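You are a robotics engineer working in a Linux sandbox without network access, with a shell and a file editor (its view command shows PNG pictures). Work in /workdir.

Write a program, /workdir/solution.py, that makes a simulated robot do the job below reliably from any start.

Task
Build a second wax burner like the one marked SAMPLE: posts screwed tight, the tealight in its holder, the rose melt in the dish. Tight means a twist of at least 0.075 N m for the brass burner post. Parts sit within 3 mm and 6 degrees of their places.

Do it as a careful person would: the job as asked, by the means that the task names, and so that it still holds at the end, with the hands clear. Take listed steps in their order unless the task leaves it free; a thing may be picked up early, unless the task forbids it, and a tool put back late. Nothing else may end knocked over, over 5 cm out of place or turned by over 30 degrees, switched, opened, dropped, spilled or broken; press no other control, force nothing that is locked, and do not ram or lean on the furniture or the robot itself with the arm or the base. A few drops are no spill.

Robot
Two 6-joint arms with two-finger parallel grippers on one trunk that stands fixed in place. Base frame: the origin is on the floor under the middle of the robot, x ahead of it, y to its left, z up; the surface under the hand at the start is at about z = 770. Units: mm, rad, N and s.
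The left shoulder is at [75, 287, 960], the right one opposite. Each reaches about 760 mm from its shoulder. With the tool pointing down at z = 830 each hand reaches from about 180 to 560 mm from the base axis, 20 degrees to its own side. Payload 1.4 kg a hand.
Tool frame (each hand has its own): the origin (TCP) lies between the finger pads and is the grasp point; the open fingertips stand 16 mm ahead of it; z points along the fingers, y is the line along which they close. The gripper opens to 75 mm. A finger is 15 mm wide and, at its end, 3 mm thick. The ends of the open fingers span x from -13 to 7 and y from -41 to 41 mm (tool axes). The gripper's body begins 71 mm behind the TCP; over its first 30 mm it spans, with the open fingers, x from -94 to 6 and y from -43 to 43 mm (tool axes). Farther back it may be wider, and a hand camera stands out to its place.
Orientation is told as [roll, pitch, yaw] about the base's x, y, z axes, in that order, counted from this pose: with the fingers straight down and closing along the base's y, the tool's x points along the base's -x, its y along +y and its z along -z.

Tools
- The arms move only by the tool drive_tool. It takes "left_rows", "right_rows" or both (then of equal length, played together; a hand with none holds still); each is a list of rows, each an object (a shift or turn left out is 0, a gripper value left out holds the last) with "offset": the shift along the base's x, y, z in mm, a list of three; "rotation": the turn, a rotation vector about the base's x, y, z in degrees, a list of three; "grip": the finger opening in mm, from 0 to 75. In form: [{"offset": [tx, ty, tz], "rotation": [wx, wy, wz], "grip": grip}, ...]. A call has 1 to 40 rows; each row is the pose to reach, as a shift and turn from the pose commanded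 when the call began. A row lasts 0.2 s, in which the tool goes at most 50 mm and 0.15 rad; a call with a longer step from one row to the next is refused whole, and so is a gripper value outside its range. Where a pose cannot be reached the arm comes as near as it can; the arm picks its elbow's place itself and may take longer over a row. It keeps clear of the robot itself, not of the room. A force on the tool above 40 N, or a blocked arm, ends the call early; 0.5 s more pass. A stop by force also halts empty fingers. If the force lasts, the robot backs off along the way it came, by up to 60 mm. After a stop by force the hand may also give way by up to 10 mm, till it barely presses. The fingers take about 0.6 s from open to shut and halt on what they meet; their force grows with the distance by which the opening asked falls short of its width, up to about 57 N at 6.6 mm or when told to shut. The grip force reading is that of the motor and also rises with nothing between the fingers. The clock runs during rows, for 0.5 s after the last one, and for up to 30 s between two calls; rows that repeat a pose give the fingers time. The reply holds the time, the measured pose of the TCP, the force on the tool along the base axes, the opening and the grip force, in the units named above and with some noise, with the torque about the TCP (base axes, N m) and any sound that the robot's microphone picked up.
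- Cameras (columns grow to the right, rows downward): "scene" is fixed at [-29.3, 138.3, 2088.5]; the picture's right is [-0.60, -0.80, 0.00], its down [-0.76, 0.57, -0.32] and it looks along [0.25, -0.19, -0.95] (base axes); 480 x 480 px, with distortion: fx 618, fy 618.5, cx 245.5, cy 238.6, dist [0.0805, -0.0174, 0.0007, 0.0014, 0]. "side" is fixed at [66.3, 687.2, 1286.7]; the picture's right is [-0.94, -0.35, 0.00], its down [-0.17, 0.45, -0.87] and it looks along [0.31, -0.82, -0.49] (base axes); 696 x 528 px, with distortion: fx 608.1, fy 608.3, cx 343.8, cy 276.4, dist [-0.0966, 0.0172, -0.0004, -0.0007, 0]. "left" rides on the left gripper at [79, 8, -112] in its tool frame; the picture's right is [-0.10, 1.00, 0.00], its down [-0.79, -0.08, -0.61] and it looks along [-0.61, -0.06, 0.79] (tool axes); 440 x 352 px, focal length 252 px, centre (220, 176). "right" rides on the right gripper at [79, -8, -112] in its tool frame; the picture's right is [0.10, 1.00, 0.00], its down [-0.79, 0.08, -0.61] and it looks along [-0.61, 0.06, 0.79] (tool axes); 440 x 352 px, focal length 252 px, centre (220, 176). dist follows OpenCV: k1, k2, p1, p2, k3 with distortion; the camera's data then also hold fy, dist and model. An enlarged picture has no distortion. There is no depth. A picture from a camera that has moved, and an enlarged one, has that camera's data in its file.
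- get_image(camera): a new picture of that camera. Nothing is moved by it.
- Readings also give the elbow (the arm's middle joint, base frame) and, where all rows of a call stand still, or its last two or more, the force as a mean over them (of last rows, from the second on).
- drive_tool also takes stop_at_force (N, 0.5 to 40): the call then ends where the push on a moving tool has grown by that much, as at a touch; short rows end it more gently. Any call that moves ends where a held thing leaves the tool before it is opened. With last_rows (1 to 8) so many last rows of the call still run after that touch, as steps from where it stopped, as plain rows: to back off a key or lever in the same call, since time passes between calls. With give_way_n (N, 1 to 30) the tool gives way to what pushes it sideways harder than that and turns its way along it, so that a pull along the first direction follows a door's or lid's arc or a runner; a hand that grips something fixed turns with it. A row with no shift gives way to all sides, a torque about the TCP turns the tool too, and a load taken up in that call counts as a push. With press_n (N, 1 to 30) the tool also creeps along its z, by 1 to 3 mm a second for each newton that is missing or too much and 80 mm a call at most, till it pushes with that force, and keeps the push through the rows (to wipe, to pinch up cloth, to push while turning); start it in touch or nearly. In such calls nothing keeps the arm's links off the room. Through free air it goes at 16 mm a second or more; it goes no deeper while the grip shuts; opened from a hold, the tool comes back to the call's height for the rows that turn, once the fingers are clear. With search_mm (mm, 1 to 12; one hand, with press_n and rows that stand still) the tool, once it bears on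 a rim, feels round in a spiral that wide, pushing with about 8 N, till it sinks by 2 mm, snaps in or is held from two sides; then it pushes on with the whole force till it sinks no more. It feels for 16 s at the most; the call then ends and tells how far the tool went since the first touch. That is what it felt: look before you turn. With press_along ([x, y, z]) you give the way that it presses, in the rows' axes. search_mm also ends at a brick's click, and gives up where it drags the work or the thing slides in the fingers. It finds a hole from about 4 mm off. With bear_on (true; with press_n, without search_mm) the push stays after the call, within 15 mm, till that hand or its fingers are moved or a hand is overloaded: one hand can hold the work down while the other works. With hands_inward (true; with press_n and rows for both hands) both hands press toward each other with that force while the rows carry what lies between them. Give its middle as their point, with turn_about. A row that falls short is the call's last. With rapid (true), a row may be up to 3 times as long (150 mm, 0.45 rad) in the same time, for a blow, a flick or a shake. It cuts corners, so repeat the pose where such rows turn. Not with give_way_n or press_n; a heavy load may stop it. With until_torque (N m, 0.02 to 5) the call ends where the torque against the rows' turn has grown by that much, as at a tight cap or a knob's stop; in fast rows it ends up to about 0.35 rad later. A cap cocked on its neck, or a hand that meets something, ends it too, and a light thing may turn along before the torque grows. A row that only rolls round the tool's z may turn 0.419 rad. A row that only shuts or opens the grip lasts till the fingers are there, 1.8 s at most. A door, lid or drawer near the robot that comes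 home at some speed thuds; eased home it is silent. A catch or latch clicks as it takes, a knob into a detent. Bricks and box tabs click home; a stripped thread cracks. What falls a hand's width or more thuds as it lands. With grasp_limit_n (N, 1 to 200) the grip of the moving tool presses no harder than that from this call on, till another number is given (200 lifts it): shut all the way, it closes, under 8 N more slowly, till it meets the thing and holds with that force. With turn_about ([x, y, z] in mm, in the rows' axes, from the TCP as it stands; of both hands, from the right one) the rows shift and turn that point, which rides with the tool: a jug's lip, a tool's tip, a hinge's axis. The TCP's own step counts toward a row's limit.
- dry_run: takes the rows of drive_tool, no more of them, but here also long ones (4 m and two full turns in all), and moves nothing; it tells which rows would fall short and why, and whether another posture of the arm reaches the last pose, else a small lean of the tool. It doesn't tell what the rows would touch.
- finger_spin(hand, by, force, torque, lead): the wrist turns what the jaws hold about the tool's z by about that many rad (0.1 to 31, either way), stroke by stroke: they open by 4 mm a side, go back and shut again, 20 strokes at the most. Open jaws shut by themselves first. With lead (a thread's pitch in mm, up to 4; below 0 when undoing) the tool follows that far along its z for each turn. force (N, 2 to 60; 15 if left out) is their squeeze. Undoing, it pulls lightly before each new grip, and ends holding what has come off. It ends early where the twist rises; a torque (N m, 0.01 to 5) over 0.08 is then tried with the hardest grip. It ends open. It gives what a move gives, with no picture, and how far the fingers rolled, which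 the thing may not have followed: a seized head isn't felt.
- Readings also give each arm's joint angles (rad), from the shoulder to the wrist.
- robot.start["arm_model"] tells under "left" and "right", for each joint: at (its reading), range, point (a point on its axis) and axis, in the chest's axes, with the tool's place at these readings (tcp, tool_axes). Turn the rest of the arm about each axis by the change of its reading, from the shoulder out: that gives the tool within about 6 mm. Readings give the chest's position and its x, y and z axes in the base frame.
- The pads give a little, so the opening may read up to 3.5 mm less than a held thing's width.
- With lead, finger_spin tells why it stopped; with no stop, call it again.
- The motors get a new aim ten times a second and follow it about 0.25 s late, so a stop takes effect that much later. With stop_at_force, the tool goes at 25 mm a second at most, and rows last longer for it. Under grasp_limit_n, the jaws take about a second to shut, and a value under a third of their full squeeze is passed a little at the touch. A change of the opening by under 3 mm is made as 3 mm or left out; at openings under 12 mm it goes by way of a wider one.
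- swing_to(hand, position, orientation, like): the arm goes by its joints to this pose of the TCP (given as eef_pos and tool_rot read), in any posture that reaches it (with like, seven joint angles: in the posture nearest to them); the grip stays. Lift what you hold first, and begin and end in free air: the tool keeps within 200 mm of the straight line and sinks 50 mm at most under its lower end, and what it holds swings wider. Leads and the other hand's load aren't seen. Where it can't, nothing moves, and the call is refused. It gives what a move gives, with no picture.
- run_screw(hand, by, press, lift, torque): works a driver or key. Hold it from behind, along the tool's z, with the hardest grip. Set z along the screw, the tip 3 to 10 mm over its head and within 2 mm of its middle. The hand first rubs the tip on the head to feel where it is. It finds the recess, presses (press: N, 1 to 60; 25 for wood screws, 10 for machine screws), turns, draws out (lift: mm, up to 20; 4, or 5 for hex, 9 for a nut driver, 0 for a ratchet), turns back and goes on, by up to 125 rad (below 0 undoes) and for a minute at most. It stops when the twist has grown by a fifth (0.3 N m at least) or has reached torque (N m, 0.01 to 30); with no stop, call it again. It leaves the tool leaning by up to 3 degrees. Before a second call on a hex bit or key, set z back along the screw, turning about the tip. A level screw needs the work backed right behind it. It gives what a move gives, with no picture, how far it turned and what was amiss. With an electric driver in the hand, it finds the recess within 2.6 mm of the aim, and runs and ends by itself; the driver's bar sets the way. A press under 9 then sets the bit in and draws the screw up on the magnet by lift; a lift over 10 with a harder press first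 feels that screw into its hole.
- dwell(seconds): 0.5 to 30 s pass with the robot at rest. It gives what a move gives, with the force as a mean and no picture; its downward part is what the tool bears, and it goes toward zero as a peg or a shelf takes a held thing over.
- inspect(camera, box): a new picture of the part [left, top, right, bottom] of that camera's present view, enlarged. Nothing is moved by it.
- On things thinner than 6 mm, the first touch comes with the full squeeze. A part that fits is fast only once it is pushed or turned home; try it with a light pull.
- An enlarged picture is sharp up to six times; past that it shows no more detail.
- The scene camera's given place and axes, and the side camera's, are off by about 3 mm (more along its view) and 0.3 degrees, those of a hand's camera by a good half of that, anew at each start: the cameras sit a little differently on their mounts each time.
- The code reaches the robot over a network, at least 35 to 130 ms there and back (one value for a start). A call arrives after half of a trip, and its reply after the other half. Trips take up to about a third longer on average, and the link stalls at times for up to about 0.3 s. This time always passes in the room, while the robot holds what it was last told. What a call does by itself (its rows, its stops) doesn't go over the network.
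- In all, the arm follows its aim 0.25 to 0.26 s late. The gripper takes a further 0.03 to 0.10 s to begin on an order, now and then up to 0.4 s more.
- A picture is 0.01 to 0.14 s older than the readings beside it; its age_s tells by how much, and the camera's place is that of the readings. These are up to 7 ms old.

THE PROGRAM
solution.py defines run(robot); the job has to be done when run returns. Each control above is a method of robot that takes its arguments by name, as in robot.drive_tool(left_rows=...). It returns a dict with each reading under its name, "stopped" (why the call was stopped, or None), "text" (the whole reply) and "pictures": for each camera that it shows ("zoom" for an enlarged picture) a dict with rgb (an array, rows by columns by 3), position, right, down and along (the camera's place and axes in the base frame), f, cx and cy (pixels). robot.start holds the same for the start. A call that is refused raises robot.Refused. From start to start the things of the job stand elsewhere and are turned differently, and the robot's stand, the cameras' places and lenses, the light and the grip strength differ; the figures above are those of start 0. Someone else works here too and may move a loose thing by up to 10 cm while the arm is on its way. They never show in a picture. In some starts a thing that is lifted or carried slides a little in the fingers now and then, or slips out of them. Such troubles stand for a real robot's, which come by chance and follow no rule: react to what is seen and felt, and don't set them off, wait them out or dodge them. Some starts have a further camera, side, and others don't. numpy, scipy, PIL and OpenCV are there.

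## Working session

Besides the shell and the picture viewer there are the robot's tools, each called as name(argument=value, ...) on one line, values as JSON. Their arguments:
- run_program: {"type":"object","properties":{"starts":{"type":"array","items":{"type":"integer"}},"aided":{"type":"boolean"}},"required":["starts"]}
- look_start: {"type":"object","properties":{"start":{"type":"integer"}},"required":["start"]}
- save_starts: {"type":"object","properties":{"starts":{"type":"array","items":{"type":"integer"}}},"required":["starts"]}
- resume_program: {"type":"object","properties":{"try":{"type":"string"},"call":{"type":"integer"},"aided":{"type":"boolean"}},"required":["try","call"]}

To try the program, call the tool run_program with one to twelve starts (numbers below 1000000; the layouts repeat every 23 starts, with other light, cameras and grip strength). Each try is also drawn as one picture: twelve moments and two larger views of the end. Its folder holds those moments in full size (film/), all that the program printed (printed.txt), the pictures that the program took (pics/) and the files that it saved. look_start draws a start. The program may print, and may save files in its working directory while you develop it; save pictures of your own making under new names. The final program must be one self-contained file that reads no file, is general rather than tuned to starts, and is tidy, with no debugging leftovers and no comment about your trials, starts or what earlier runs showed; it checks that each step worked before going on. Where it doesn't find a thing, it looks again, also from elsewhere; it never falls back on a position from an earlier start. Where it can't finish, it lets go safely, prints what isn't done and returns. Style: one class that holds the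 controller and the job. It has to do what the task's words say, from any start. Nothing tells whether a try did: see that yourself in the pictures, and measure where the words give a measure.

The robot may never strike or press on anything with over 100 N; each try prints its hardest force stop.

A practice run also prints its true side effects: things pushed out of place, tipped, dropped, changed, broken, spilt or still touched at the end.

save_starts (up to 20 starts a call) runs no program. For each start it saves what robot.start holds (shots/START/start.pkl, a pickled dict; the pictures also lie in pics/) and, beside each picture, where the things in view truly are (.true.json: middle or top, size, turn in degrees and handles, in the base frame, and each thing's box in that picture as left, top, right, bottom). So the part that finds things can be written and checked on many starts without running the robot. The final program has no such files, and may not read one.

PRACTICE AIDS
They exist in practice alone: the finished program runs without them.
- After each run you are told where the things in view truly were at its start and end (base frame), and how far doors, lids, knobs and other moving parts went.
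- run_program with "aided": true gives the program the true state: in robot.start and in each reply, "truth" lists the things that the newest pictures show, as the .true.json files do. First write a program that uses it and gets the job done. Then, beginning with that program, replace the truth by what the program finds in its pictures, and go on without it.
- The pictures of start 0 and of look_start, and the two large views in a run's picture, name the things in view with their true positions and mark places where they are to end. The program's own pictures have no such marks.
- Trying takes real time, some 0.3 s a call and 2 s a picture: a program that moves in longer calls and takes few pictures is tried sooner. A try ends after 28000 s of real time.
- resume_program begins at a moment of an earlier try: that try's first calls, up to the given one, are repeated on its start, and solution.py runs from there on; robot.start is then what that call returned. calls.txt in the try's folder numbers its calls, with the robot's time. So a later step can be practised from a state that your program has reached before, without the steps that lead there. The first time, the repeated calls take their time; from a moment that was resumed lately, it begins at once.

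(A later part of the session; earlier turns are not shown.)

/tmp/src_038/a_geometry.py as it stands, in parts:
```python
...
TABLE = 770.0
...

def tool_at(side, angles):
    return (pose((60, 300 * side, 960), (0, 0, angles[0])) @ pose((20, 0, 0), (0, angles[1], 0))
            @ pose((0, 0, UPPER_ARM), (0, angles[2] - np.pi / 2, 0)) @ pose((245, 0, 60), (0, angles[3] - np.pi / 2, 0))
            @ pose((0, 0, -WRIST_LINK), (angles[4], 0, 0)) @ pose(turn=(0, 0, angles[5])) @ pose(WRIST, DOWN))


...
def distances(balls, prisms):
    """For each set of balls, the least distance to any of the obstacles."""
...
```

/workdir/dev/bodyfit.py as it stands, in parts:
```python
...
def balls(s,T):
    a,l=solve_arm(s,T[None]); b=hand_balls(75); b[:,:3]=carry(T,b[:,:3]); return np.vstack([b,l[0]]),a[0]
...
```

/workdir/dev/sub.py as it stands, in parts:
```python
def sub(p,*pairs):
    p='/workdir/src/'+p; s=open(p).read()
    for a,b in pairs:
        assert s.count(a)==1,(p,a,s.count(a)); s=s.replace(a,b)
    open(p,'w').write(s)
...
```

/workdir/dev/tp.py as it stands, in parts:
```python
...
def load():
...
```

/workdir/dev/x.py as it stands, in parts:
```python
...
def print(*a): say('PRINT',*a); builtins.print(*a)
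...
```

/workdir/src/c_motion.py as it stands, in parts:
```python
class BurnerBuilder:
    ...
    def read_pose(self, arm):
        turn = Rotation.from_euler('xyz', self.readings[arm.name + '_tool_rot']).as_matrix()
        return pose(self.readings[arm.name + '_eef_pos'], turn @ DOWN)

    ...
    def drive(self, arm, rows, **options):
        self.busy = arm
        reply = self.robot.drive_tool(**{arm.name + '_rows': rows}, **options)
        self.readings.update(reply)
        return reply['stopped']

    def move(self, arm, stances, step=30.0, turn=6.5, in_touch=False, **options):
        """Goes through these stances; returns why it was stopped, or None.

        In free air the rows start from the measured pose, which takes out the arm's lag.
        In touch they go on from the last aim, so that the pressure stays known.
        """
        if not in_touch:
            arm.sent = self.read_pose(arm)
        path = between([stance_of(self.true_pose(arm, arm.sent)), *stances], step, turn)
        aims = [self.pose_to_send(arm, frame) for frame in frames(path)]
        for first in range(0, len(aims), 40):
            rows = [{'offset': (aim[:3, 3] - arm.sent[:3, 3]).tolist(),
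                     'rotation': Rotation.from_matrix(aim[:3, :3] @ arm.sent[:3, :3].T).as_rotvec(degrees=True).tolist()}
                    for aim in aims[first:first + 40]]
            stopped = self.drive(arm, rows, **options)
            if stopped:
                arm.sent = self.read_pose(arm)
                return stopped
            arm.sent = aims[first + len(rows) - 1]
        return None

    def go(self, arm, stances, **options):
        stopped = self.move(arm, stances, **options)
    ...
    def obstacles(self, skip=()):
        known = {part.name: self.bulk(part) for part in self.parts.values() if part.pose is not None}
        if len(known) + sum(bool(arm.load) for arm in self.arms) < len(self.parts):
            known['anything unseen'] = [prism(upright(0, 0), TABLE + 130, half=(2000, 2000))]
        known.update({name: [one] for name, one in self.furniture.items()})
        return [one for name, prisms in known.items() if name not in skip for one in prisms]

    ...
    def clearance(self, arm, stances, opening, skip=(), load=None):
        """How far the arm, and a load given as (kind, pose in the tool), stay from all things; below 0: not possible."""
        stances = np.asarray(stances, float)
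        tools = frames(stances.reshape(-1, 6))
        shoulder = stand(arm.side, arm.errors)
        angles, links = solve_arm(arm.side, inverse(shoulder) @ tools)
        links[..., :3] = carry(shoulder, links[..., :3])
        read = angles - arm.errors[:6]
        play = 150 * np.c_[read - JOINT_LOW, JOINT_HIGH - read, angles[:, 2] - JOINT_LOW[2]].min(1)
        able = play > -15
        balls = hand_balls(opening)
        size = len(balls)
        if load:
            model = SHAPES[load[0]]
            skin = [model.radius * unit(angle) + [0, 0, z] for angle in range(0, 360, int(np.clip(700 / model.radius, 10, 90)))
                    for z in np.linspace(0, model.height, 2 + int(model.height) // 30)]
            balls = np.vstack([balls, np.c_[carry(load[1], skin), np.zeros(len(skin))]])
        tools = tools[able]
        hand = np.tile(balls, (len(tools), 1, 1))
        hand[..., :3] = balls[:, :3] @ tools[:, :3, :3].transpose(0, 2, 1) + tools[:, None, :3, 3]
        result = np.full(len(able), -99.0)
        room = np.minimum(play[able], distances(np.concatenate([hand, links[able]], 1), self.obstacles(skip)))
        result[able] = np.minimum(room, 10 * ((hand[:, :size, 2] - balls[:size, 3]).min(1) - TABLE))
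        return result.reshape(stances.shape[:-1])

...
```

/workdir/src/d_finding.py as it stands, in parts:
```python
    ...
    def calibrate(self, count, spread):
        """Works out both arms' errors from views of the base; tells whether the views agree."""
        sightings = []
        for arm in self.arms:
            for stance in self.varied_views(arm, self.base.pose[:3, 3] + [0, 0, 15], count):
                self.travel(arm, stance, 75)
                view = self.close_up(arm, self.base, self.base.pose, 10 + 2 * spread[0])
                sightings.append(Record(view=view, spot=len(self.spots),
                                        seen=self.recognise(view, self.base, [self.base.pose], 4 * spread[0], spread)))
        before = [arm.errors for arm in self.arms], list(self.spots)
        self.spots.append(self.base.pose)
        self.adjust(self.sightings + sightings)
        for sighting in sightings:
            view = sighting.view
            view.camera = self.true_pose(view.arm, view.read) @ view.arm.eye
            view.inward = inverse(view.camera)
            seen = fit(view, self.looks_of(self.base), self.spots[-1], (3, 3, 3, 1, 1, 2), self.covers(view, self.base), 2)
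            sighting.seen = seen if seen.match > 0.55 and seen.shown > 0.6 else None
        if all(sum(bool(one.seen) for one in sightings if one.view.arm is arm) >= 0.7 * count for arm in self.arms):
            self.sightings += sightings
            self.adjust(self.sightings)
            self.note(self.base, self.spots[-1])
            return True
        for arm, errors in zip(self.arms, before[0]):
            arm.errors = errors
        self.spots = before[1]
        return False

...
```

```bash
cd /workdir; cat dev/bodyfit.py; cat dev/body_body.py; cat dev/job.py; cat dev/hook.py; cat dev/drops_body.py; cat dev/plantest.py; cat dev/brief; cat dev/lg
```

```text
from data import *
import re
D=sum([pickle.load(open(f'/workdir/runs/043_start{n}/dry.pkl','rb')) for n in (0,3)],[])
def balls(s,T):
    a,l=solve_arm(s,T[None]); b=hand_balls(75); b[:,:3]=carry(T,b[:,:3]); return np.vstack([b,l[0]]),a[0]
S=np.array([s*[1,side,1,side,1,side] for side,s,t in D]); Y=np.array(['body' in t for _,_,t in D])
SH=np.array([float((re.findall(r'short by ([\d.]+) mm',t) or [0])[0]) for _,_,t in D])
BA=[balls(1,frames(s)) for s in S]; B=np.array([b for b,_ in BA]); A=np.array([a for _,a in BA])
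if __name__=='__main__':
    from PIL import Image
    ims=[]
    def plot(x,y,xr,yr,name):
        im=np.full((400,440,3),255,np.uint8)
        for u,v,b in zip(x,y,Y): cv2.circle(im,(int((u-xr[0])/(xr[1]-xr[0])*439),int(399-(v-yr[0])/(yr[1]-yr[0])*399)),2,(0,0,255) if b else (0,170,0),-1)
        cv2.putText(im,f'{name} {xr} {yr}',(3,395),0,.45,(0,0,0),1); ims.append(im)
    cam=B[:,-16]; cam=carry(frames(S[0]),(0,0,0)); cam=np.array([carry(frames(s),(95,0,-120)) for s in S])
    plot(cam[:,0],cam[:,2],(0,400),(780,1180),'cam x z'); plot(cam[:,0],cam[:,1],(0,400),(-300,600),'cam x y'); plot(A[:,0],A[:,1],(-2,2),(-1.5,1.5),'j0 j1')
    plot(A[:,1],A[:,2],(-1.5,1.5),(.5,2.8),'j1 j2'); plot(A[:,2],A[:,3],(.5,2.8),(-1.6,1.6),'j2 j3'); plot(S[:,0],S[:,1],(150,400),(-250,500),'x y')
    show(ims,3)
def run(robot):
    j=BurnerBuilder(robot); rng=np.random.default_rng(START); out=[]
    for arm in j.arms: j.park(arm) if 0 else None
    j.furniture={}; j.obstacles=lambda skip=():[prism(upright(5000,0),1)]
    arm=j.arms[START%2]; other=j.arms[1-START%2]
    j.go(other,[np.array([270,400*other.side,980,0,15,0.])])
    A=j.read_pose(arm)
    while len(out)<450:
        s=np.array([rng.uniform(170,370),arm.side*rng.uniform(-220,480),rng.choice([rng.uniform(785,900),rng.uniform(785,1020)]),rng.uniform(-120,120),rng.uniform(-15,70),rng.uniform(-20,20)*(rng.random()<.3)])
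        if j.clearance(arm,[s],40)[0]<3: continue
        B=frames(s); rows=[{'offset':(B[:3,3]-A[:3,3]).tolist(),'rotation':Rotation.from_matrix(B[:3,:3]@A[:3,:3].T).as_rotvec(degrees=True).tolist()}]*2
        try: t=robot.dry_run(**{arm.name+'_rows':rows})['text']
        except robot.Refused as e: t='REFUSED '+str(e)
        out.append((arm.side,s,t))
    pickle.dump(out,open('dry.pkl','wb'))
NAMES={'base':'slate burner base','ring':'wooden burner ring','dish':'melting dish','holder':'tealight holder','tealight':'tealight','rose':'wax rose melt','post':'brass burner post','block':'post block','sample':'sample wax burner'}
def brief(a):
    if isinstance(a,Record): return getattr(a,'name',None) or ('seat:'+(a.carrier.name if a.carrier else str(a.local[:2,3])) if hasattr(a,'local') else '')
    return a if isinstance(a,str) else ''
def instrument(j,spy):
    SPY.append(spy)
    def true_of(kind,P):
        T=[t for t in spy.truth or [] if t['name']==NAMES[kind]]
        if not T: return None
        t=min(T,key=lambda t:np.linalg.norm(P[:2,3]-t['centre'][:2])); m=carry(P,(0,0,SHAPES[kind].height/2))
        return (m-t['centre']).round(1)
    def wrap_(name,after=None,quiet=False):
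        f=getattr(j,name)
        def g(*a,**k):
            if not quiet: say(spy.calls,'%.0fs'%j.readings['clock'],name,*[brief(x) for x in a])
            try: r=f(*a,**k)
            except Exception as e:
                if not getattr(e,'said',0): say(spy.calls,'!!!',name,repr(e)[:260] if isinstance(e,(Trouble,j.robot.Refused)) else traceback.format_exc()); e.said=1
                raise
            if after: after(r,*a)
            return r
        setattr(j,name,g)
    def tag(t,guess=None):
        spy.shots[-1]['tag']=t; spy.shots[-1]['guess']=guess
    def rec(r,view,part,guesses,*a):
        tag(part.kind,guesses[0]); spy.shots[-1]['seen']=r
        say('  .',spy.calls,view.arm.name[0],part.name,'Mz',j.readings[view.arm.name+'_wrist_torque'][2],r and '%.2f %.2f %.2f'%(r.score,r.match,r.shown),r and true_of(part.kind,r.pose),r and '%.1f'%yaw_of(r.pose))
    def held(r,arm,*a):
        tag('held '+arm.load.kind,arm.hold); H=arm.hold; P=j.tool(arm)@H
        say('  h',spy.calls,arm.load.name,H[:3,3].round(1),'ax',H[:3,2].round(3),'m%.2f'%max(f.match for f in FITS[spy.calls]),'lean %.1f'%lean_of(P),true_of(arm.load.kind,P),'open',j.readings[arm.name+'_opening'])
    def seat(r,arm,part): spy.shots[-1]['seat']=(part.name,part.pose@r if r is not None else part.pose); part.kind!='post' and tag(''); (part.kind!='post' or r is None) and say('  s',spy.calls,part.name,None if r is None else (r[:3,3].round(1),'%.1f'%lean_of(r)),true_of(part.kind,part.pose@r) if r is not None else '')
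    def reached(r,part,*a): say('  plan',r.arm.name,j.stance(r.arm).round(0),r.way.round(0),'%.0f'%r.merit,getattr(r,'stroke',''))
    def settled(r,arm,goal,*a): say('  ~',spy.calls,'z%.0f'%goal[2],r.round(1),j.readings[arm.name+'_force'])
    def errs(r,*a): say('  cal',r,*[(x.errors/np.r_[[np.radians(1)]*6,1,1,1,[np.radians(1)]*2]).round(1) for x in j.arms])
    for n in ('learn_arms','draw_base_forward','install','mount_post','screw','pick','put','set_aside','let_go','search','spot_fallen'):
        if hasattr(j,n): wrap_(n,(lambda r,v,p:say('  fallen',spy.calls,p.pose is not None and (p.pose[:3,3].round(1),p.pose[:3,2].round(2),true_of(p.kind,p.pose)))) if n=='spot_fallen' else None)
    for n in ('persist','go','travel','take_stock'): wrap_(n,None,True)
    wrap_('calibrate',errs); wrap_('recognise',rec,True); wrap_('measure_hold',held,True); wrap_('measure_seat',seat,True); wrap_('reach',reached,True); wrap_('settle',settled,True)
    def stud(r,arm,st,reach):
        v,top,ok=r; f=fit_(v,SHAPES['post'],v.tool@arm.hold,(1,1,3,1,2,.01),reach=3); foot=f.pose[:3,3]; ray=(foot-v.camera[:3,3])/(foot[2]-v.camera[2,3]); miss=foot-top-ray*(foot-top)[2]; sunk=miss[:2]@ray[:2]/(ray[:2]@ray[:2])
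        spy.shots[-1]['things']=[('post',f.pose),('stud',pose(top-[0,0,STUD_TOP]))]; T=[t for t in spy.truth or [] if t['name']==NAMES['post']]
        say('  stud',spy.calls,'%.2f'%FIT[0].match,*([] if reach else ['sunk %.1f aside %.1f r %.1f'%(sunk,np.linalg.norm((miss-sunk*ray)[:2]),(foot-top)[2]),T and min(T,key=lambda t:np.linalg.norm(top[:2]-t['centre'][:2]))['centre'][2]-842]))
    wrap_('find_stud',stud,True)
    wrap_('move',lambda r,arm,*a:r and say('  STOP',spy.calls,r[:110],j.readings[arm.name+'_wrist_torque'],j.readings[arm.name+'_force']),True)
    for n in('lower','press_in'): wrap_(n,lambda r,arm,st,above:say('  lower',spy.calls,r,(j.stance(arm)-above(0))[:3].round(1),'drop %.1f'%j.drop_height(arm.load.kind,arm.hold,st),j.readings[arm.name+'_force']),True)
    wrap_('measure_thread',lambda r,*a:say('  left %.1f'%r),True)
    wrap_('sits',lambda r,p,*a:say('  sits',p.name,r),True)
    wrap_('clasp',lambda r,arm,kind:say('  clasp',spy.calls,kind,arm.opening),True)
FIT=[None]; fit_=fit
FITS={}; SPY=[]
sighted_miss_=sighted_miss
def sighted_miss(eye,p,g):
    r=sighted_miss_(eye,p,g)
    if FIT[0] is not None and SPY[0].job.busy.load and SPY[0].job.busy.load.kind!='post':
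        k=SPY[0].job.busy.load.kind; T=[t['centre'] for t in SPY[0].truth or [] if t['name']==NAMES[k]]; B=[t['centre'] for t in SPY[0].truth or [] if t['name']==NAMES['base']]
        say('  press',SPY[0].calls,'miss',r[0][:2].round(1),'off',(p-g).round(1),'m%.2f'%FIT[0].match,'true',T and B and np.array(T[0])-[*B[0][:2],0])
    return r
def print(*a): say('PRINT',*a); builtins.print(*a)
def fit(*a,**k): FIT[0]=fit_(*a,**k); FITS.setdefault(SPY[0].calls,[]).append(FIT[0]); return FIT[0]
def run(robot):
    spy=Spy(robot); j=spy.job=BurnerBuilder(spy); instrument(j,spy)
    try: j.build(); say('END',j.readings['clock'])
    except Exception: say(traceback.format_exc())
    spy.save()
def resumed(robot,run_,call):
    spy=Spy(robot); L=pickle.load(open(f'/workdir/runs/{run_}/shots.pkl','rb')); e=[e for e in L if e['call']<=call][-1]
    if 'left' not in robot.start['pictures']: robot.start['pictures']={n:robot.get_image(camera=n)['pictures'][n] for n in SIDES}
    j=spy.job=BurnerBuilder(spy); j.parts={n:Record(**vars(p)) for n,p in e['parts'].items()}
    for p in j.parts.values(): p.carrier=p.carrier and j.parts[p.carrier]
    j.base=j.parts['base']; j.work=j.base.pose
    for a in j.arms:
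        old=[x['arm'] for x in L if x['call']<=call and x['arm'].name==a.name][-1]
        for k in('errors','hold','woods','mount','eye'): setattr(a,k,getattr(old,k))
        a.load=old.load and j.parts[old.load]; a.opening=j.readings[a.name+'_opening']
    j.lay_out(); instrument(j,spy); return j,spy

import builtins, pickle, os, sys, traceback
sys.path.append('/workdir/dev')
np.set_printoptions(precision=2, suppress=True, linewidth=170)
def say(*a):
    with open('log.txt', 'a') as f: builtins.print(*a, file=f)
START = int(os.getcwd().split('start')[-1]) if 'start' in os.getcwd() else int(os.environ.get('START', 0))
class Spy:
    """keeps every picture with the truth beside it"""
    def __init__(s, robot): s.robot = robot; s.start = robot.start; s.shots = []; s.moves = []; s.tag = ''; s.job = None; s.calls = 0; s.truth = robot.start.get('truth')
    def __getattr__(s, name):
        f = getattr(s.robot, name)
        if name == 'Refused': return f
        def call(**k):
            r = f(**k); s.calls += 1
            if name == 'drive_tool': s.moves.append((s.calls, k, {a: b for a, b in r.items() if a != 'pictures'}))
            if name in ('get_image', 'inspect'):
                arm = [a for a in s.job.arms if a.name == k['camera']]; s.truth = r.get('truth')
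                s.shots.append(dict(call=s.calls, cam=k['camera'], tag=s.tag, pic=list(r['pictures'].values())[0], truth=r.get('truth'),
                    arm=arm and Record(**{**vars(arm[0]), 'load': arm[0].load and arm[0].load.name, 'woods': list(arm[0].woods)}), parts={n: Record(**{**vars(p), 'carrier': p.carrier and p.carrier.name}) for n, p in s.job.parts.items()}))
            return r
        return call
    def save(s): pickle.dump(s.moves, open('moves.pkl', 'wb')); pickle.dump(s.shots, open('shots.pkl', 'wb'))
DROPS={1058:('post',0),1059:('post',1),1014:('post',2),1016:('post',0),1017:('post',2),1021:('post',1),1003:('tealight',3),1029:('ring',3),1023:('holder',0),1033:('post',2)}
def run(robot):
    spy=Spy(robot); j=spy.job=BurnerBuilder(spy); instrument(j,spy)
    rng=np.random.default_rng(START); todo=[DROPS[START]] if START in DROPS else []; drive=j.drive; follow=j.follow; armed=[0]
    def follow_(arm,goal):
        armed[0]=arm.load and (arm.load.kind,sum(p.done for p in j.parts.values())) in todo
        try: return follow(arm,goal)
        finally: armed[0]=0
    def drive_(arm,rows,**o):
        if not armed[0] or len(rows)<6: return drive(arm,rows,**o)
        k=int(rng.integers(2,min(14,len(rows)-3))); rows=rows[:k+3]; kind=arm.load.kind; todo.pop(); armed[0]=0
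        rows[k]['grip']=min(75,HANDLING[kind].width+12); drive(arm,rows); drive(arm,[{'grip':0}]); say('DROP',kind,'row',k,(j.tool(arm)@arm.hold)[:3,3].round())
        return 'the held thing left the tool'
    j.follow,j.drive=follow_,drive_
    try: j.build(); say('END',j.readings['clock'])
    except Exception: say(traceback.format_exc())
    spy.save()
from data import *
import mock,time
LAY=pickle.load(open('/workdir/dev/lay.pkl','rb'))
def setup(n,rng=None):
    j=BurnerBuilder(mock.Robot(n))
    for k,(x,y,yaw) in LAY[n].items(): j.parts[k].pose=upright(x,y,770,yaw)
    j.find_camera_mount=lambda a:None; j.search=lambda *a,**k:None; j.calibrate=lambda *a:True
    j.note(j.parts['block'],j.parts['block'].pose); j.lay_out()
    if rng is not None:
        for a in j.arms: a.errors=rng.normal(size=11)*np.r_[np.radians([0.4, 0.5, 0.7, 2.5, 2.5, 2.5]), 6, 6, 3, np.radians([0.3, 0.5])]
    return j
def simulate(n,seed=None):
    rng=None if seed is None else np.random.default_rng(seed+1000*n)
    t0=time.time(); j=setup(n,rng); out=[f'{n:2d}']
    def nudge(p):
        if rng is None or p.carrier or rng.random()>.15: return
        for _ in range(30):
            q=p.pose[:3,3]+rng.uniform(30,100)*unit(rng.uniform(0,360))
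            if q[0]>j.counter[0,0]+SHAPES[p.kind].radius+5 and distances(np.r_[q+[0,0,5],SHAPES[p.kind].radius][None,None],j.obstacles({'counter',p.name}))[0]>15:
                j.note(p,upright(*q[:2],770,yaw_of(p.pose))); out.append(f'*{p.name[:2]}{q[:2].astype(int)}'); return
    def pick(p,seat):
        pl=j.plan_transfer(p,seat)
        if pl is None: raise Trouble(f'{p.name}:NONE')
        s=j.stance_on(p.pose,pl.turn,pl.hold); out.append(f'{"" if seat.carrier else "~"}{p.name[:2]}:{pl.arm.name[0]}{s[4]:.0f}/{pl.merit:.0f}')
        p.carrier,p.local=seat.carrier,seat.local; j.note(p,j.place_of(seat)); return pl.arm
    def drag():
        sh=(j.work-j.base.pose)[:3,3]; pl=j.plan_drag(sh); out.append(f'drag{j.work[:2,3].astype(int)}:{pl.arm.name[0]}/{pl.merit:.0f}'); j.note(j.base,pose(sh)@j.base.pose)
    def screw(p,stud):
        pl=j.plan_strokes(p); out.append(f'({pl.arm.name[0]}{pl.stroke})')
        if rng is not None: j.note(j.base,p.pose@upright(0,0,0,-rng.uniform(0,25))@inverse(p.local))
    j.pick,j.put,j.drag,j.screw,j.sits=pick,lambda *a:None,drag,screw,lambda *a:True
    try:
        j.draw_base_forward(); nudge(j.parts['holder']); j.install(j.parts['holder'])
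        for stud in STUDS: j.mount_post(stud)
        for name in('tealight','ring','dish','rose'): nudge(j.parts[name]); j.install(j.parts[name])
    except Trouble as e: out.append('FAIL '+str(e)+str(j.base.pose[:2,3].round())+'%.0f'%yaw_of(j.base.pose))
    print(*out,'%.0fs'%(time.time()-t0),flush=True); return j
if __name__=='__main__':
    for a in sys.argv[1:]: simulate(*map(int,a.split(':')))
#!/bin/bash
# brief log of runs
for r in "$@"; do echo "== $r"; /workdir/dev/lg /workdir/runs/$r | sed 's/array//g' | grep -v -E '^ *([.~] |clasp|h |cal )|learn_arms|calibrate|^ File|^ *[~^]+ *$|^ try:|^ (self|return|raise)' | awk '/^ left/{printf "%s ",$2; l=1; next} {if(l)print ""; l=0; print}' | cut -c1-170; done
#!/bin/bash
# show the log of a run, compactly
sed -E "s/\{'name': '([a-z]+ )*([a-z]+)', 'centre': /<\2 /g; s/'size': \[[^]]*\], //g; s/'foot_top_z'/ft/g; s/, 'box': \[[^]]*\]//g; s/\.0([],])/\1/g; s/'//g; s/  +/ /g" $1/log.txt
```

```bash
cd /workdir/dev; cat > /tmp/q.py <<'E'
import pickle,glob,re,collections
C=collections.Counter(); ex={}
for f in sorted(glob.glob('/workdir/runs/04[0-2]_*/moves.pkl')):
    for c,k,r in pickle.load(open(f,'rb')):
        for l in r['text'].split('\n'):
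            if re.match(r'^(left|right)_|^clock|^chest',l): continue
            key=re.sub(r'-?[\d.]+','#',l)[:200]; C[key]+=1; ex[key]=(f[14:28],c,l[:330])
for k,n in C.most_common(40): print(n,ex[k])
E
python3 /tmp/q.py; free -m; df -h /workdir | tail -1; du -sh /workdir/runs
```

```text
2803 ('042_start288/m', 645, "right joints allow a turn about the tool's z of: [2.618, -1.745]")
2693 ('042_start288/m', 809, "left joints allow a turn about the tool's z of: [1.745, -2.618]")
21 ('042_start1058/', 352, 'stopped in row 3 (right hand): the torque grew by the amount asked; the commanded pose is now the measured one')
16 ('042_start288/m', 603, 'stopped in row 3 (left hand): the torque grew by the amount asked; the commanded pose is now the measured one')
6 ('042_start1014/', 550, "right hand out of reach, approached as far as the arm can: row 15 (row 15: the arm would meet the robot's body; short by 11.0 mm and 0.0 rad)")
2 ('042_start1014/', 124, "left hand out of reach, approached as far as the arm can: row 3 (row 3: the arm would meet the robot's body; short by 4.0 mm and 0.0 rad)")
2 ('042_start1029/', 747, 'heard: thud')
1 ('042_start1017/', 174, 'stopped in row 7 (right hand): the held thing left the tool; the commanded pose is now the measured one')
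               total        used        free      shared  buff/cache   available
Mem:            3984         395        3148          13         687        3588
Swap:              0           0           0
/dev/vda        252G   11G   72G  13% /
8.3G	/workdir/runs
```

```bash
cd /workdir/dev; cat > /tmp/q.py <<'E'
import pickle,glob,re,collections
for f in sorted(glob.glob('/workdir/runs/0[34]*/moves.pkl')):
    for c,k,r in pickle.load(open(f,'rb')):
        for l in r['text'].split('\n'):
            if 'out of reach' in l or 'short' in l: print(f[14:28],c,len(list(k.values())[0]),l[:420])
E
python3 /tmp/q.py | cut -c1-330 | tail -50; ls ../runs | tail -20
```

```text
033_start230/m 543 32 right hand out of reach, approached as far as the arm can: row 3 (row 3: the arm would meet the robot's body; short by 4.0 mm and 0.0 rad)
033_start230/m 545 32 right hand out of reach, approached as far as the arm can: row 27 (row 27: the arm would meet the robot's body; short by 4.0 mm and 0.0 rad)
033_start244/m 175 8 right hand out of reach, approached as far as the arm can: row 5 (row 5: the arm would meet the robot's body; short by 6.0 mm and 0.0 rad)
033_start244/m 176 4 right hand out of reach, approached as far as the arm can: row 1 (row 1: the arm would meet the robot's body; short by 5.0 mm and 0.0 rad)
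033_start244/m 177 4 right hand out of reach, approached as far as the arm can: row 1 (row 1: the arm would meet the robot's body; short by 4.0 mm and 0.0 rad)
033_start245/m 130 8 right hand out of reach, approached as far as the arm can: row 7 (row 7: the arm would meet the robot's body; short by 7.0 mm and 0.0 rad)
033_start245/m 131 4 right hand out of reach, approached as far as the arm can: row 1 (row 1: the arm would meet the robot's body; short by 3.0 mm and 0.0 rad)
033_start245/m 132 4 right hand out of reach, approached as far as the arm can: row 1 (row 1: the arm would meet the robot's body; short by 4.0 mm and 0.0 rad)
036_start256/m 744 22 right hand out of reach, approached as far as the arm can: row 9 (row 9: the arm would meet the robot's body; short by 27.0 mm and 0.0 rad)
038_start291/m 121 8 right hand out of reach, approached as far as the arm can: row 7 (row 7: the arm would meet the robot's body; short by 6.0 mm and 0.0 rad)
038_start291/m 122 4 right hand out of reach, approached as far as the arm can: row 2 (row 2: the arm would meet the robot's body; short by 6.0 mm and 0.0 rad)
038_start291/m 123 4 right hand out of reach, approached as far as the arm can: row 1 (row 1: the arm would meet the robot's body; short by 3.0 mm and 0.0 rad)
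038_start291/m 156 20 right hand out of reach, approached as far as the arm can: row 6 (row 6: the arm would meet the robot's body; short by 9.0 mm and 0.07 rad)
038_start296/m 156 22 left hand out of reach, approached as far as the arm can: row 8 (row 8: the arm would meet the robot's body; short by 11.0 mm and 0.105 rad)
038_start296/m 158 14 left hand out of reach, approached as far as the arm can: row 2 (row 2: the arm would meet the robot's body; short by 16.0 mm and 0.105 rad)
038_start296/m 160 23 left hand out of reach, approached as far as the arm can: row 2 (row 2: the arm would meet the robot's body; short by 6.0 mm and 0.087 rad)
042_start1003/ 174 7 right hand out of reach, approached as far as the arm can: row 7 (row 7: the arm would meet the robot's body; short by 7.0 mm and 0.0 rad)
042_start1003/ 175 4 right hand out of reach, approached as far as the arm can: row 2 (row 2: the arm would meet the robot's body; short by 3.0 mm and 0.0 rad)
042_start1003/ 176 4 right hand out of reach, approached as far as the arm can: row 3 (row 3: the arm would meet the robot's body; short by 5.0 mm and 0.0 rad)
042_start1003/ 226 20 right hand out of reach, approached as far as the arm can: row 6 (row 6: the arm would meet the robot's body; short by 9.0 mm and 0.087 rad)
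042_start1003/ 228 13 right hand out of reach, approached as far as the arm can: row 2 (row 2: the arm would meet the robot's body; short by 19.0 mm and 0.122 rad)
042_start1014/ 123 4 left hand out of reach, approached as far as the arm can: row 3 (row 3: the arm would meet the robot's body; short by 3.0 mm and 0.0 rad)
042_start1014/ 124 4 left hand out of reach, approached as far as the arm can: row 3 (row 3: the arm would meet the robot's body; short by 4.0 mm and 0.0 rad)
042_start1014/ 550 40 right hand out of reach, approached as far as the arm can: row 15 (row 15: the arm would meet the robot's body; short by 11.0 mm and 0.0 rad)
038_start286
038_start288
038_start289
038_start291
038_start296
038_start298
042_start1002
042_start1003
042_start1014
042_start1016
042_start1017
042_start1021
042_start1023
042_start1029
042_start1033
042_start1058
042_start1059
042_start288
043_start0
043_start3
```

```bash
cd /workdir/dev; rm -rf /tmp/src_042; cp -r ../src /tmp/src_042; cat > /tmp/e.py <<'E'
from sub import *
sub('a_geometry.py',("""def tool_at(side, angles):""","""def from_trunk(side, balls):
    \"\"\"For each set of balls, the least distance to the robot's own stand and to the pillar under a shoulder.\"\"\"
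    x, y, z, radius = np.moveaxis(balls, -1, 0)
    deck = np.hypot((x - 116).clip(0), (z - 812).clip(0)) - 63
    pillar = np.hypot(np.hypot(x - 60, y - 300 * side), (z - 935).clip(0)) - 80
    return (np.minimum(deck, pillar) - radius).min(1)


def tool_at(side, angles):"""))
sub('c_motion.py',("""            stopped = self.drive(arm, rows, **options)
            if stopped:
                arm.sent = self.read_pose(arm)
                return stopped
            arm.sent = aims[first + len(rows) - 1]
        return None""","""            stopped = self.drive(arm, rows, **options)
            arm.sent, reached = aims[first + len(rows) - 1], self.read_pose(arm)
            if 'out of reach' in self.readings['text'] and (len(aims) > first + 40 or np.linalg.norm(arm.sent - reached) > 25):
                stopped = stopped or 'a pose is out of reach'
            if stopped:
                arm.sent = reached
                return stopped
        return None"""),
("""        room = np.minimum(play[able], distances(np.concatenate([hand, links[able]], 1), self.obstacles(skip)))
        result[able] = np.minimum(room, 10 * ((hand[:, :size, 2] - balls[:size, 3]).min(1) - TABLE))""",
"""        result[able] = np.min([play[able], distances(np.concatenate([hand, links[able]], 1), self.obstacles(skip)),
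                               2.5 * from_trunk(arm.side, np.concatenate([hand[:, :size], links[able, :5]], 1)),
                               10 * ((hand[:, :size, 2] - balls[:size, 3]).min(1) - TABLE)], 0)"""))
sub('d_finding.py',("""            sighting.seen = seen if seen.match > 0.55 and seen.shown > 0.6 else None
""","""            sighting.seen = seen if seen.match > 0.55 and seen.shown > 0.6 else None
            sighting.view = Record(arm=view.arm, read=view.read, inward=view.inward)
"""))
E
PYTHONPATH=. python3 /tmp/e.py; ./mk; nproc; (python3 plantest.py $(seq 0 11) > o1.txt 2>&1 &  python3 plantest.py $(seq 12 22) > o2.txt 2>&1; wait); cat o1.txt o2.txt
```

```text
2017 solution.py
2
 0 drag[355 -80]:r/52 ho:r20/32 po:l50/27 (l140) po:r50/25 (l140) po:r50/25 (r140) te:r2/21 ri:r10/30 di:l20/30 ro:l15/32 12s
 1 drag[385  80]:r/50 ho:r20/32 po:l50/25 (l140) po:l50/21 (l140) po:l50/26 (l140) ~te:r40/29 te:l2/20 ri:r30/29 di:l20/31 ro:l15/32 11s
 2 ~te:l6/32 drag[355 -40]:l/52 ho:l20/32 po:r30/29 (r140) po:l30/31 (l140) po:l30/30 (l140) te:l6/19 ri:r10/31 di:l20/31 ro:l35/27 17s
 3 drag[335  20]:l/51 ho:r40/29 po:r30/30 (l140) po:l30/29 (r140) po:l30/31 (l140) te:r2/22 ri:r20/30 di:l20/30 ro:l15/30 16s
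 4 ~te:l6/32 drag[355 -60]:l/45 ho:r20/32 po:l40/29 (l140) po:l40/23 (r140) po:l50/26 (r140) te:r2/22 ri:r10/31 di:l20/31 ro:r15/32 16s
 5 drag[385 -60]:r/47 ho:r20/32 po:l30/31 (l140) po:r40/27 (r140) po:l30/30 (l140) ~te:r40/29 te:r2/20 ri:r-0/31 di:l30/28 ~ro:l53/26 ro:l35/30 19s
 6 drag[355  40]:l/45 ho:r20/32 po:l20/28 (r140) po:l30/31 (l140) po:l30/30 (l140) te:r2/21 ri:r10/30 di:l20/31 ro:l35/29 17s
 7 ~di:l20/32 drag[355  60]:r/49 ho:l20/32 po:l30/30 (l140) po:l20/27 (r140) po:l30/31 (l130) te:r6/19 ri:r10/30 di:l20/31 ro:l15/32 19s
 8 drag[355  80]:r/52 ho:r20/32 po:r40/25 (l140) po:l50/27 (l140) po:l50/22 (r140) ~te:r6/32 te:l2/21 ri:r10/30 di:r30/25 ro:l15/31 15s
 9 drag[355 -80]:l/42 ho:r20/32 po:l50/24 (r140) po:l50/27 (l140) po:r50/26 (r140) ~te:r53/28 te:r2/20 ri:r10/31 di:l20/30 ro:r15/32 14s
10 drag[385 -60]:l/51 ho:l20/32 po:r50/24 (r140) po:l50/26 (l140) po:l50/20 (r140) te:r2/21 ri:r20/30 di:l20/31 ro:l15/32 12s
11 ~te:r6/32 drag[355 -60]:r/44 ho:l40/28 po:l30/28 (r140) po:l30/30 (l140) po:r50/28 (r140) te:r2/22 ri:r10/31 di:r20/31 ro:l15/32 17s
12 ~ho:r20/31 drag[335  20]:r/43 ho:r20/32 po:l50/23 (r140) po:l50/26 (l140) po:l50/1 (l140) te:r2/21 ri:r10/31 di:l20/30 ro:l15/32 15s
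13 ~ri:r30/27 ~di:r20/32 ~te:r40/30 drag[ 485 -220]:r/45 ~ho:l53/27 ho:r30/31 po:r50/26 (r140) po:l50/27 (r140) po:l50/27 (r140) ~te:r53/28 te:r2/20 ri:r30/29 di:r20/30 ~ro:l35/30 ro:r35/30 14s
14 ~di:l20/32 ~ho:r20/32 drag[ 355 -100]:r/41 ho:r20/32 po:r30/27 (r140) po:l40/29 (l140) po:r30/30 (r140) te:r2/21 ri:r10/31 di:r20/31 ro:r25/31 18s
15 ~ho:r30/31 drag[355 -80]:l/50 ho:r30/31 po:l30/30 (r140) po:l30/31 (l140) po:r30/30 (r140) te:r2/22 ri:r-0/32 di:r20/31 ro:l25/29 21s
16 ho:r20/31 po:l40/28 (l140) po:r50/27 (l140) po:r50/24 (r140) te:r2/21 ri:r10/31 di:l20/30 ro:l15/32 12s
17 ~ho:l20/32 drag[385 -60]:r/51 ho:l20/32 po:l20/30 (l140) po:r50/26 (r140) po:l30/31 (l140) te:r2/21 ri:r10/31 di:l20/32 ro:l35/29 20s
18 ~di:r20/32 drag[355 -60]:l/52 ho:r20/31 po:l30/31 (l140) po:r30/31 (l140) po:r30/29 (r140) te:r2/21 ri:r10/30 di:l20/31 ro:l25/29 21s
19 ~di:r20/32 ~ho:l20/32 drag[335  20]:l/45 ho:r20/32 po:r30/29 (r140) po:l30/31 (l140) po:l30/29 (r140) te:r2/20 ri:r10/30 di:l20/30 ro:l25/31 25s
20 ~di:l20/32 drag[355  60]:r/47 ho:l20/32 po:r50/26 (r140) po:l30/30 (l140) po:l30/29 (l140) te:r6/19 ri:r10/30 di:l20/31 ro:l15/32 17s
21 ~di:r20/32 drag[385 -60]:l/52 ho:r20/32 po:l30/30 (r140) po:l30/30 (l140) po:r30/28 (r140) te:r2/21 ri:r20/30 di:r20/31 ro:l15/32 18s
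22 ~te:r6/32 drag[355  40]:r/46 ho:r20/32 po:l30/29 (r140) po:l30/31 (l140) po:l30/29 (l140) te:r2/21 ri:r10/31 di:r30/29 ro:l15/32 20s
```

```bash
cd /workdir/dev; sed -i 's/np.linalg.norm(arm.sent - reached) > 25/np.linalg.norm((arm.sent - reached)[:3, 3]) > 25/' ../src/c_motion.py; ./mk; (python3 plantest.py $(for n in $(seq 0 22); do echo $n:1; done) 12:3 12:4 12:5 12:6 > o1.txt 2>&1 &  python3 plantest.py $(for n in $(seq 0 22); do echo $n:2; done) 12:7 12:8 12:9 > o2.txt 2>&1; wait); cat o1.txt o2.txt | grep -E 'FAIL|/-|/[0-9] |/1[0-5] |^12'; python3 -c "
import pickle; L=pickle.load(open('lay.pkl','rb')); print(L[12])"
```

```text
2017 solution.py
12 ~ho:r20/31 drag[335  40]:r/45 *ho[289 291] ho:l10/31 po:l50/23 (r140) po:l50/26 (l140) po:l50/16 (l140) te:r2/21 ri:r10/31 *di[388 215] di:l20/31 ro:l15/32 16s
12 ~ho:r20/31 drag[355  40]:r/47 ho:r20/32 po:l50/23 (r140) po:l50/26 (l140) po:l50/21 (l140) te:r2/21 ri:r10/31 di:l20/31 ro:l15/32 15s
12 ~ho:r20/31 drag[335  40]:r/45 ho:r20/32 po:l50/23 (r140) po:l50/26 (l140) po:l50/19 (l140) te:r2/22 ri:r10/31 di:l20/32 ro:l15/32 16s
12 ~ho:r20/31 drag[335  40]:r/45 ho:r20/32 po:l50/23 (r140) po:l50/26 (l140) po:l50/16 (l140) te:r2/21 ri:r10/31 di:l20/31 ro:l15/32 16s
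12 ~ho:r20/31 drag[335  40]:r/45 ho:r20/32 po:r50/23 (r140) po:l50/26 (l140) po:l50/16 (l140) te:r2/21 ri:r10/31 di:l20/31 ro:l15/32 16s
12 ~ho:r20/31 drag[335  20]:r/43 ho:r20/32 po:l50/23 (r140) po:l50/26 (l140) po:l50/16 (l140) te:r2/22 ri:r10/30 di:l20/32 ro:l15/32 16s
13 ~ri:r-0/28 ~di:r20/32 ~te:r40/30 drag[ 485 -220]:r/45 *ho[768  -4] FAIL holder:NONE[ 485. -220.]-56 19s
12 ~ho:r20/31 drag[355  40]:r/47 ho:r20/32 po:l50/23 (r140) po:l50/26 (l140) po:l50/21 (r140) te:r2/21 ri:r10/31 di:l20/31 ro:l15/32 16s
12 ~ho:r20/31 drag[355  40]:r/47 ho:r20/32 po:l50/23 (r140) po:l50/26 (l140) po:l50/21 (l140) te:r2/22 ri:r10/31 di:l20/32 ro:l15/32 16s
12 ~ho:r20/31 drag[355  40]:r/47 ho:r20/32 po:l50/23 (r140) po:l50/25 (l140) po:l50/21 (l140) te:r2/20 ri:r10/31 di:l20/31 ro:l15/32 16s
{'base': (406.0, 24.0, 0.0), 'holder': (299.0, 14.0, -81.0), 'tealight': (345.0, -314.0, -174.0), 'ring': (379.0, -146.0, -42.0), 'dish': (392.0, 185.0, -58.0), 'rose': (372.0, 282.0, 6.0), 'block': (584.0, 188.0, -96.0), 'sample': (632.0, -180.0, 0.0)}
```

```bash
cd /workdir/dev; ls ../runs/042_start1016; grep -n -i -E "rose" ../runs/042_start1016/log.txt | tail -14; tail -22 ../runs/042_start1016/log.txt | cut -c1-200; for r in 1029 1058 1017 1003 288 1002; do echo == $r; awk '/install rose/{p=1} p' ../runs/042_start$r/log.txt | tail -22 | grep -E '  h |lower|  s |sits|dish' | cut -c1-160; done
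```

```text
calls.txt
film
film.png
log.txt
moves.pkl
pics
printed.txt
shots.pkl
solution.py
34:  . 58 l rose Mz 0.04 None None None
35:  . 59 l rose Mz 0.04 None None None
43:  . 75 l rose Mz 0.01 0.74 1.00 1.00 [-1.5  0.9 -0.2] -0.0
45:  . 79 l rose Mz -0.02 0.96 0.96 1.00 [-0.  -0.4  0. ] -0.0
565:928 2013s install rose
566:928 2013s pick rose seat:dish
567:  . 931 l rose Mz 0.04 0.98 0.98 1.00 [0.1 0.6 0. ] -0.0
569:  . 933 l rose Mz -0.01 0.93 0.93 1.00 [0.1 0.6 0. ] -0.0
572:  clasp 937 rose 31.2
573:  h 941 rose [ 7.6 -0.2 29.5] ax [-0.26 -0.   -0.97] m0.92 lean 0.1 [ 0.3 -0.1  0.3] open 31.2
577:  h 947 rose [ 7.7 -0.2 29.3] ax [-0.26 -0.   -0.97] m1.00 lean 0.4 [-2.1  1.  -0.7] open 31.2
581:  h 953 rose [ 7.7 -0.1 29.2] ax [-0.26 -0.   -0.97] m0.93 lean 0.3 [0.1 1.2 1.1] open 31.2
588:  s 969 rose (array([ 1.8, -1.1,  0. ]), '0.2') [-1.2 -1.2  0.4]
589:  sits rose True
  ~ 936 z799 [0.1 0.  0.1] [-0.1, 0.2, 0.0]
  plan left [284. 174. 799. -30.  15.   0.] [ 0.  0. 48.] 32 
  clasp 937 rose 31.2
  h 941 rose [ 7.6 -0.2 29.5] ax [-0.26 -0.   -0.97] m0.92 lean 0.1 [ 0.3 -0.1  0.3] open 31.2
941 2035s put left seat:dish
  ~ 945 z955 [-0.6  0.1 -0.4] [-2.2, 4.5, -2.7]
  . 946 l dish Mz -0.02 0.71 0.71 0.86 [-0.4  0.3  0.5] 3.1
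  h 947 rose [ 7.7 -0.2 29.3] ax [-0.26 -0.   -0.97] m1.00 lean 0.4 [-2.1  1.  -0.7] open 31.2
  ~ 949 z955 [-0.1 -0.1  0.3] [4.6, -7.1, 1.6]
  ~ 951 z922 [-0.4  0.5 -1.4] [2.5, -5.2, 0.0]
  . 952 l dish Mz 0.04 0.85 0.85 0.69 [0.7 1.  0.5] 3.1
  h 953 rose [ 7.7 -0.1 29.2] ax [-0.26 -0.   -0.97] m0.93 lean 0.3 [0.1 1.2 1.1] open 31.2
  ~ 955 z922 [-0.2  0.  -1.2] [0.6, -2.1, -0.7]
  ~ 958 z917 [ 1.1 -0.5  1.2] [-0.8, 1.0, -0.3]
  ~ 962 z912 [ 0.5 -0.4 -0.1] [0.3, -0.6, 0.8]
  lower 962 True [ 0.4 -0.4  1.9] drop 0.0 [0.3, -0.6, 0.8]
  ~ 964 z914 [ 0.2 -0.4 -0.6] [-0.9, 1.1, -0.5]
  . 968 l dish Mz -0.01 0.90 0.90 1.00 [-0.8  0.5  0.3] 3.1
  s 969 rose (array([ 1.8, -1.1,  0. ]), '0.2') [-1.2 -1.2  0.4]
  sits rose True
PRINT The wax burner is built.
END 2081.8
== 1029
  h 847 rose [11.   0.1 26.1] ax [-0.57  0.   -0.82] m1.00 lean 0.4 [-0.9 -2.1  1. ] open 31.1
847 1808s put left seat:dish
  . 850 l dish Mz 0.02 0.84 0.84 0.94 [-1.   0.5  0.5] -61.4
  h 851 rose [11.3 -0.  26.6] ax [-0.57  0.   -0.82] m0.96 lean 0.3 [-2.3  2.3  1.6] open 30.7
  . 861 l dish Mz -0.02 0.90 0.90 0.49 [-0.7  1.6  0.1] -61.4
  h 862 rose [11.2  0.  26.6] ax [-0.57  0.   -0.82] m1.00 lean 0.2 [-2.1  2.3  0.8] open 30.7
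  lower 870 True [ 0.2 -0.4  1.7] drop 0.0 [0.9, -0.6, -0.1]
  . 876 l dish Mz 0.01 0.90 0.90 1.00 [-0.9  0.6  0.4] -61.4
  s 877 rose (array([1.9, 1.7, 0.1]), '0.2') [-0.8  0.8  0.5]
  sits rose True
== 1058
  h 802 rose [ 4.3 -0.2 26.4] ax [-0.26  0.   -0.97] m1.00 lean 0.1 [ 0.3 -0.   0.9] open 31.3
802 1760s put left seat:dish
  . 805 l dish Mz 0.0 0.82 0.82 0.85 [-1.7  0.9  0.2] -48.0
  h 806 rose [ 4.3 -0.2 26.4] ax [-0.26  0.   -0.97] m1.00 lean 0.5 [-0.5  1.1  0.4] open 31.3
  . 810 l dish Mz -0.01 0.89 0.93 0.65 [-0.8  1.2  0.3] -48.0
  h 811 rose [ 4.3 -0.2 26.3] ax [-0.26  0.   -0.97] m0.94 lean 0.2 [0.5 0.9 0.8] open 31.3
  lower 819 True [-0.1 -0.1  1.3] drop 0.0 [-1.1, 2.7, -1.2]
  . 825 l dish Mz -0.03 0.91 0.91 1.00 [-1.2  1.5  0.1] -48.0
  s 826 rose (array([ 0.6, -1.6,  0. ]), '0.1') [-0.8  0.9  0.1]
  sits rose True
== 1017
  h 966 rose [ 5.2  0.2 28.8] ax [-0.26 -0.   -0.97] m1.00 lean 0.0 [ 1.2  0.3 -1.4] open 30.8
966 2055s put left seat:dish
  . 969 l dish Mz 0.01 0.80 0.80 0.84 [ 0.5 -0.3  0.8] 14.3
  h 970 rose [ 5.2 -0.2 28.5] ax [-0.26 -0.   -0.96] m1.00 lean 0.3 [0.8 0.5 0.3] open 30.8
  . 975 l dish Mz -0.02 0.88 0.88 0.68 [1.5 0.3 0.9] 14.3
  h 976 rose [ 5.2 -0.2 28.3] ax [-0.26 -0.   -0.96] m1.00 lean 0.2 [ 1.1  0.6 -0.1] open 30.8
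  lower 979 True [-0.   0.5  1.6] drop 0.0 [-0.2, -1.3, 0.7]
  . 985 l dish Mz 0.0 0.87 0.87 1.00 [0.4 0.2 0.9] 14.3
  s 986 rose (array([ 0.3, -1.8,  0. ]), '0.2') [ 1.7 -0.3  0.9]
  sits rose True
== 1003
  h 915 rose [ 5.3 -0.2 27.4] ax [-0.26  0.   -0.96] m0.95 lean 0.6 [0.4 1.1 0.3] open 31.3
915 1926s put left seat:dish
  . 918 l dish Mz 0.07 0.81 0.81 0.86 [0.3 0.  0.6] 7.4
  h 919 rose [ 5.3 -0.1 27.3] ax [-0.26  0.   -0.96] m1.00 lean 0.2 [0.4 1.5 0.3] open 31.3
  . 924 l dish Mz -0.02 0.93 0.93 0.66 [1.4 0.7 0.6] 7.4
  h 925 rose [ 5.3 -0.1 27.2] ax [-0.26 -0.   -0.96] m1.00 lean 0.4 [1.5 1.4 0.7] open 31.3
  lower 932 True [ 0.2 -0.6  2.1] drop 0.0 [0.5, -0.5, 0.3]
  . 939 l dish Mz -0.03 0.93 0.93 1.00 [-0.1  0.4  0.7] 7.4
  s 940 rose (array([ 1. , -2.1,  0.1]), '0.1') [-0.6  0.   0.7]
  sits rose True
== 288
  h 782 rose [ 5.6  0.1 27.7] ax [-0.26  0.   -0.97] m0.98 lean 0.2 [-1.1 -0.8  1. ] open 30.6
782 1720s put left seat:dish
  . 785 l dish Mz 0.01 0.79 0.79 0.85 [-1.2 -0.1  0.5] -49.4
  h 786 rose [ 5.6  0.  27.6] ax [-0.25  0.   -0.97] m1.00 lean 0.6 [-0.9  0.9  1.9] open 30.6
  . 792 l dish Mz 0.01 0.90 0.90 0.66 [-0.9  0.2  0.4] -49.4
  h 793 rose [ 5.6  0.1 27.7] ax [-0.25  0.   -0.97] m0.93 lean 0.2 [-0.7  1.1  1.5] open 30.6
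  lower 801 True [-0.1  0.2  1.3] drop 0.0 [-0.5, -0.4, -0.2]
  . 807 l dish Mz -0.02 0.89 0.89 1.00 [-1.3  0.5  0.6] -49.4
  s 808 rose (array([ 2.8, -0.4,  0. ]), '0.2') [ 1.3 -1.   0.6]
  sits rose True
== 1002
  h 1054 rose [15.9  0.1 27. ] ax [-0.57 -0.   -0.82] m1.00 lean 0.7 [0.3 1.  1.2] open 30.3
1054 2121s put right seat:dish
  . 1057 r dish Mz -0.01 0.80 0.80 0.90 [-0.2  0.1  0.2] -87.8
  h 1058 rose [16.   0.2 27. ] ax [-0.56 -0.   -0.83] m1.00 lean 0.5 [-0.3 -0.9 -0.4] open 30.3
  . 1064 r dish Mz -0.01 0.86 0.86 0.67 [-0.1 -0.1 -0.3] -87.8
  h 1065 rose [15.8  0.2 26.8] ax [-0.56 -0.   -0.83] m1.00 lean 0.1 [-0.7  0.3  0.7] open 30.3
  lower 1075 True [ 0.4 -0.   1.2] drop 0.0 [-0.5, -0.6, -0.2]
  . 1082 r dish Mz 0.0 0.92 0.92 1.00 [-0.3  1.  -0. ] -87.8
  s 1083 rose (array([0.2, 1.2, 0. ]), '0.1') [0.8 1.8 0. ]
  sits rose True
```

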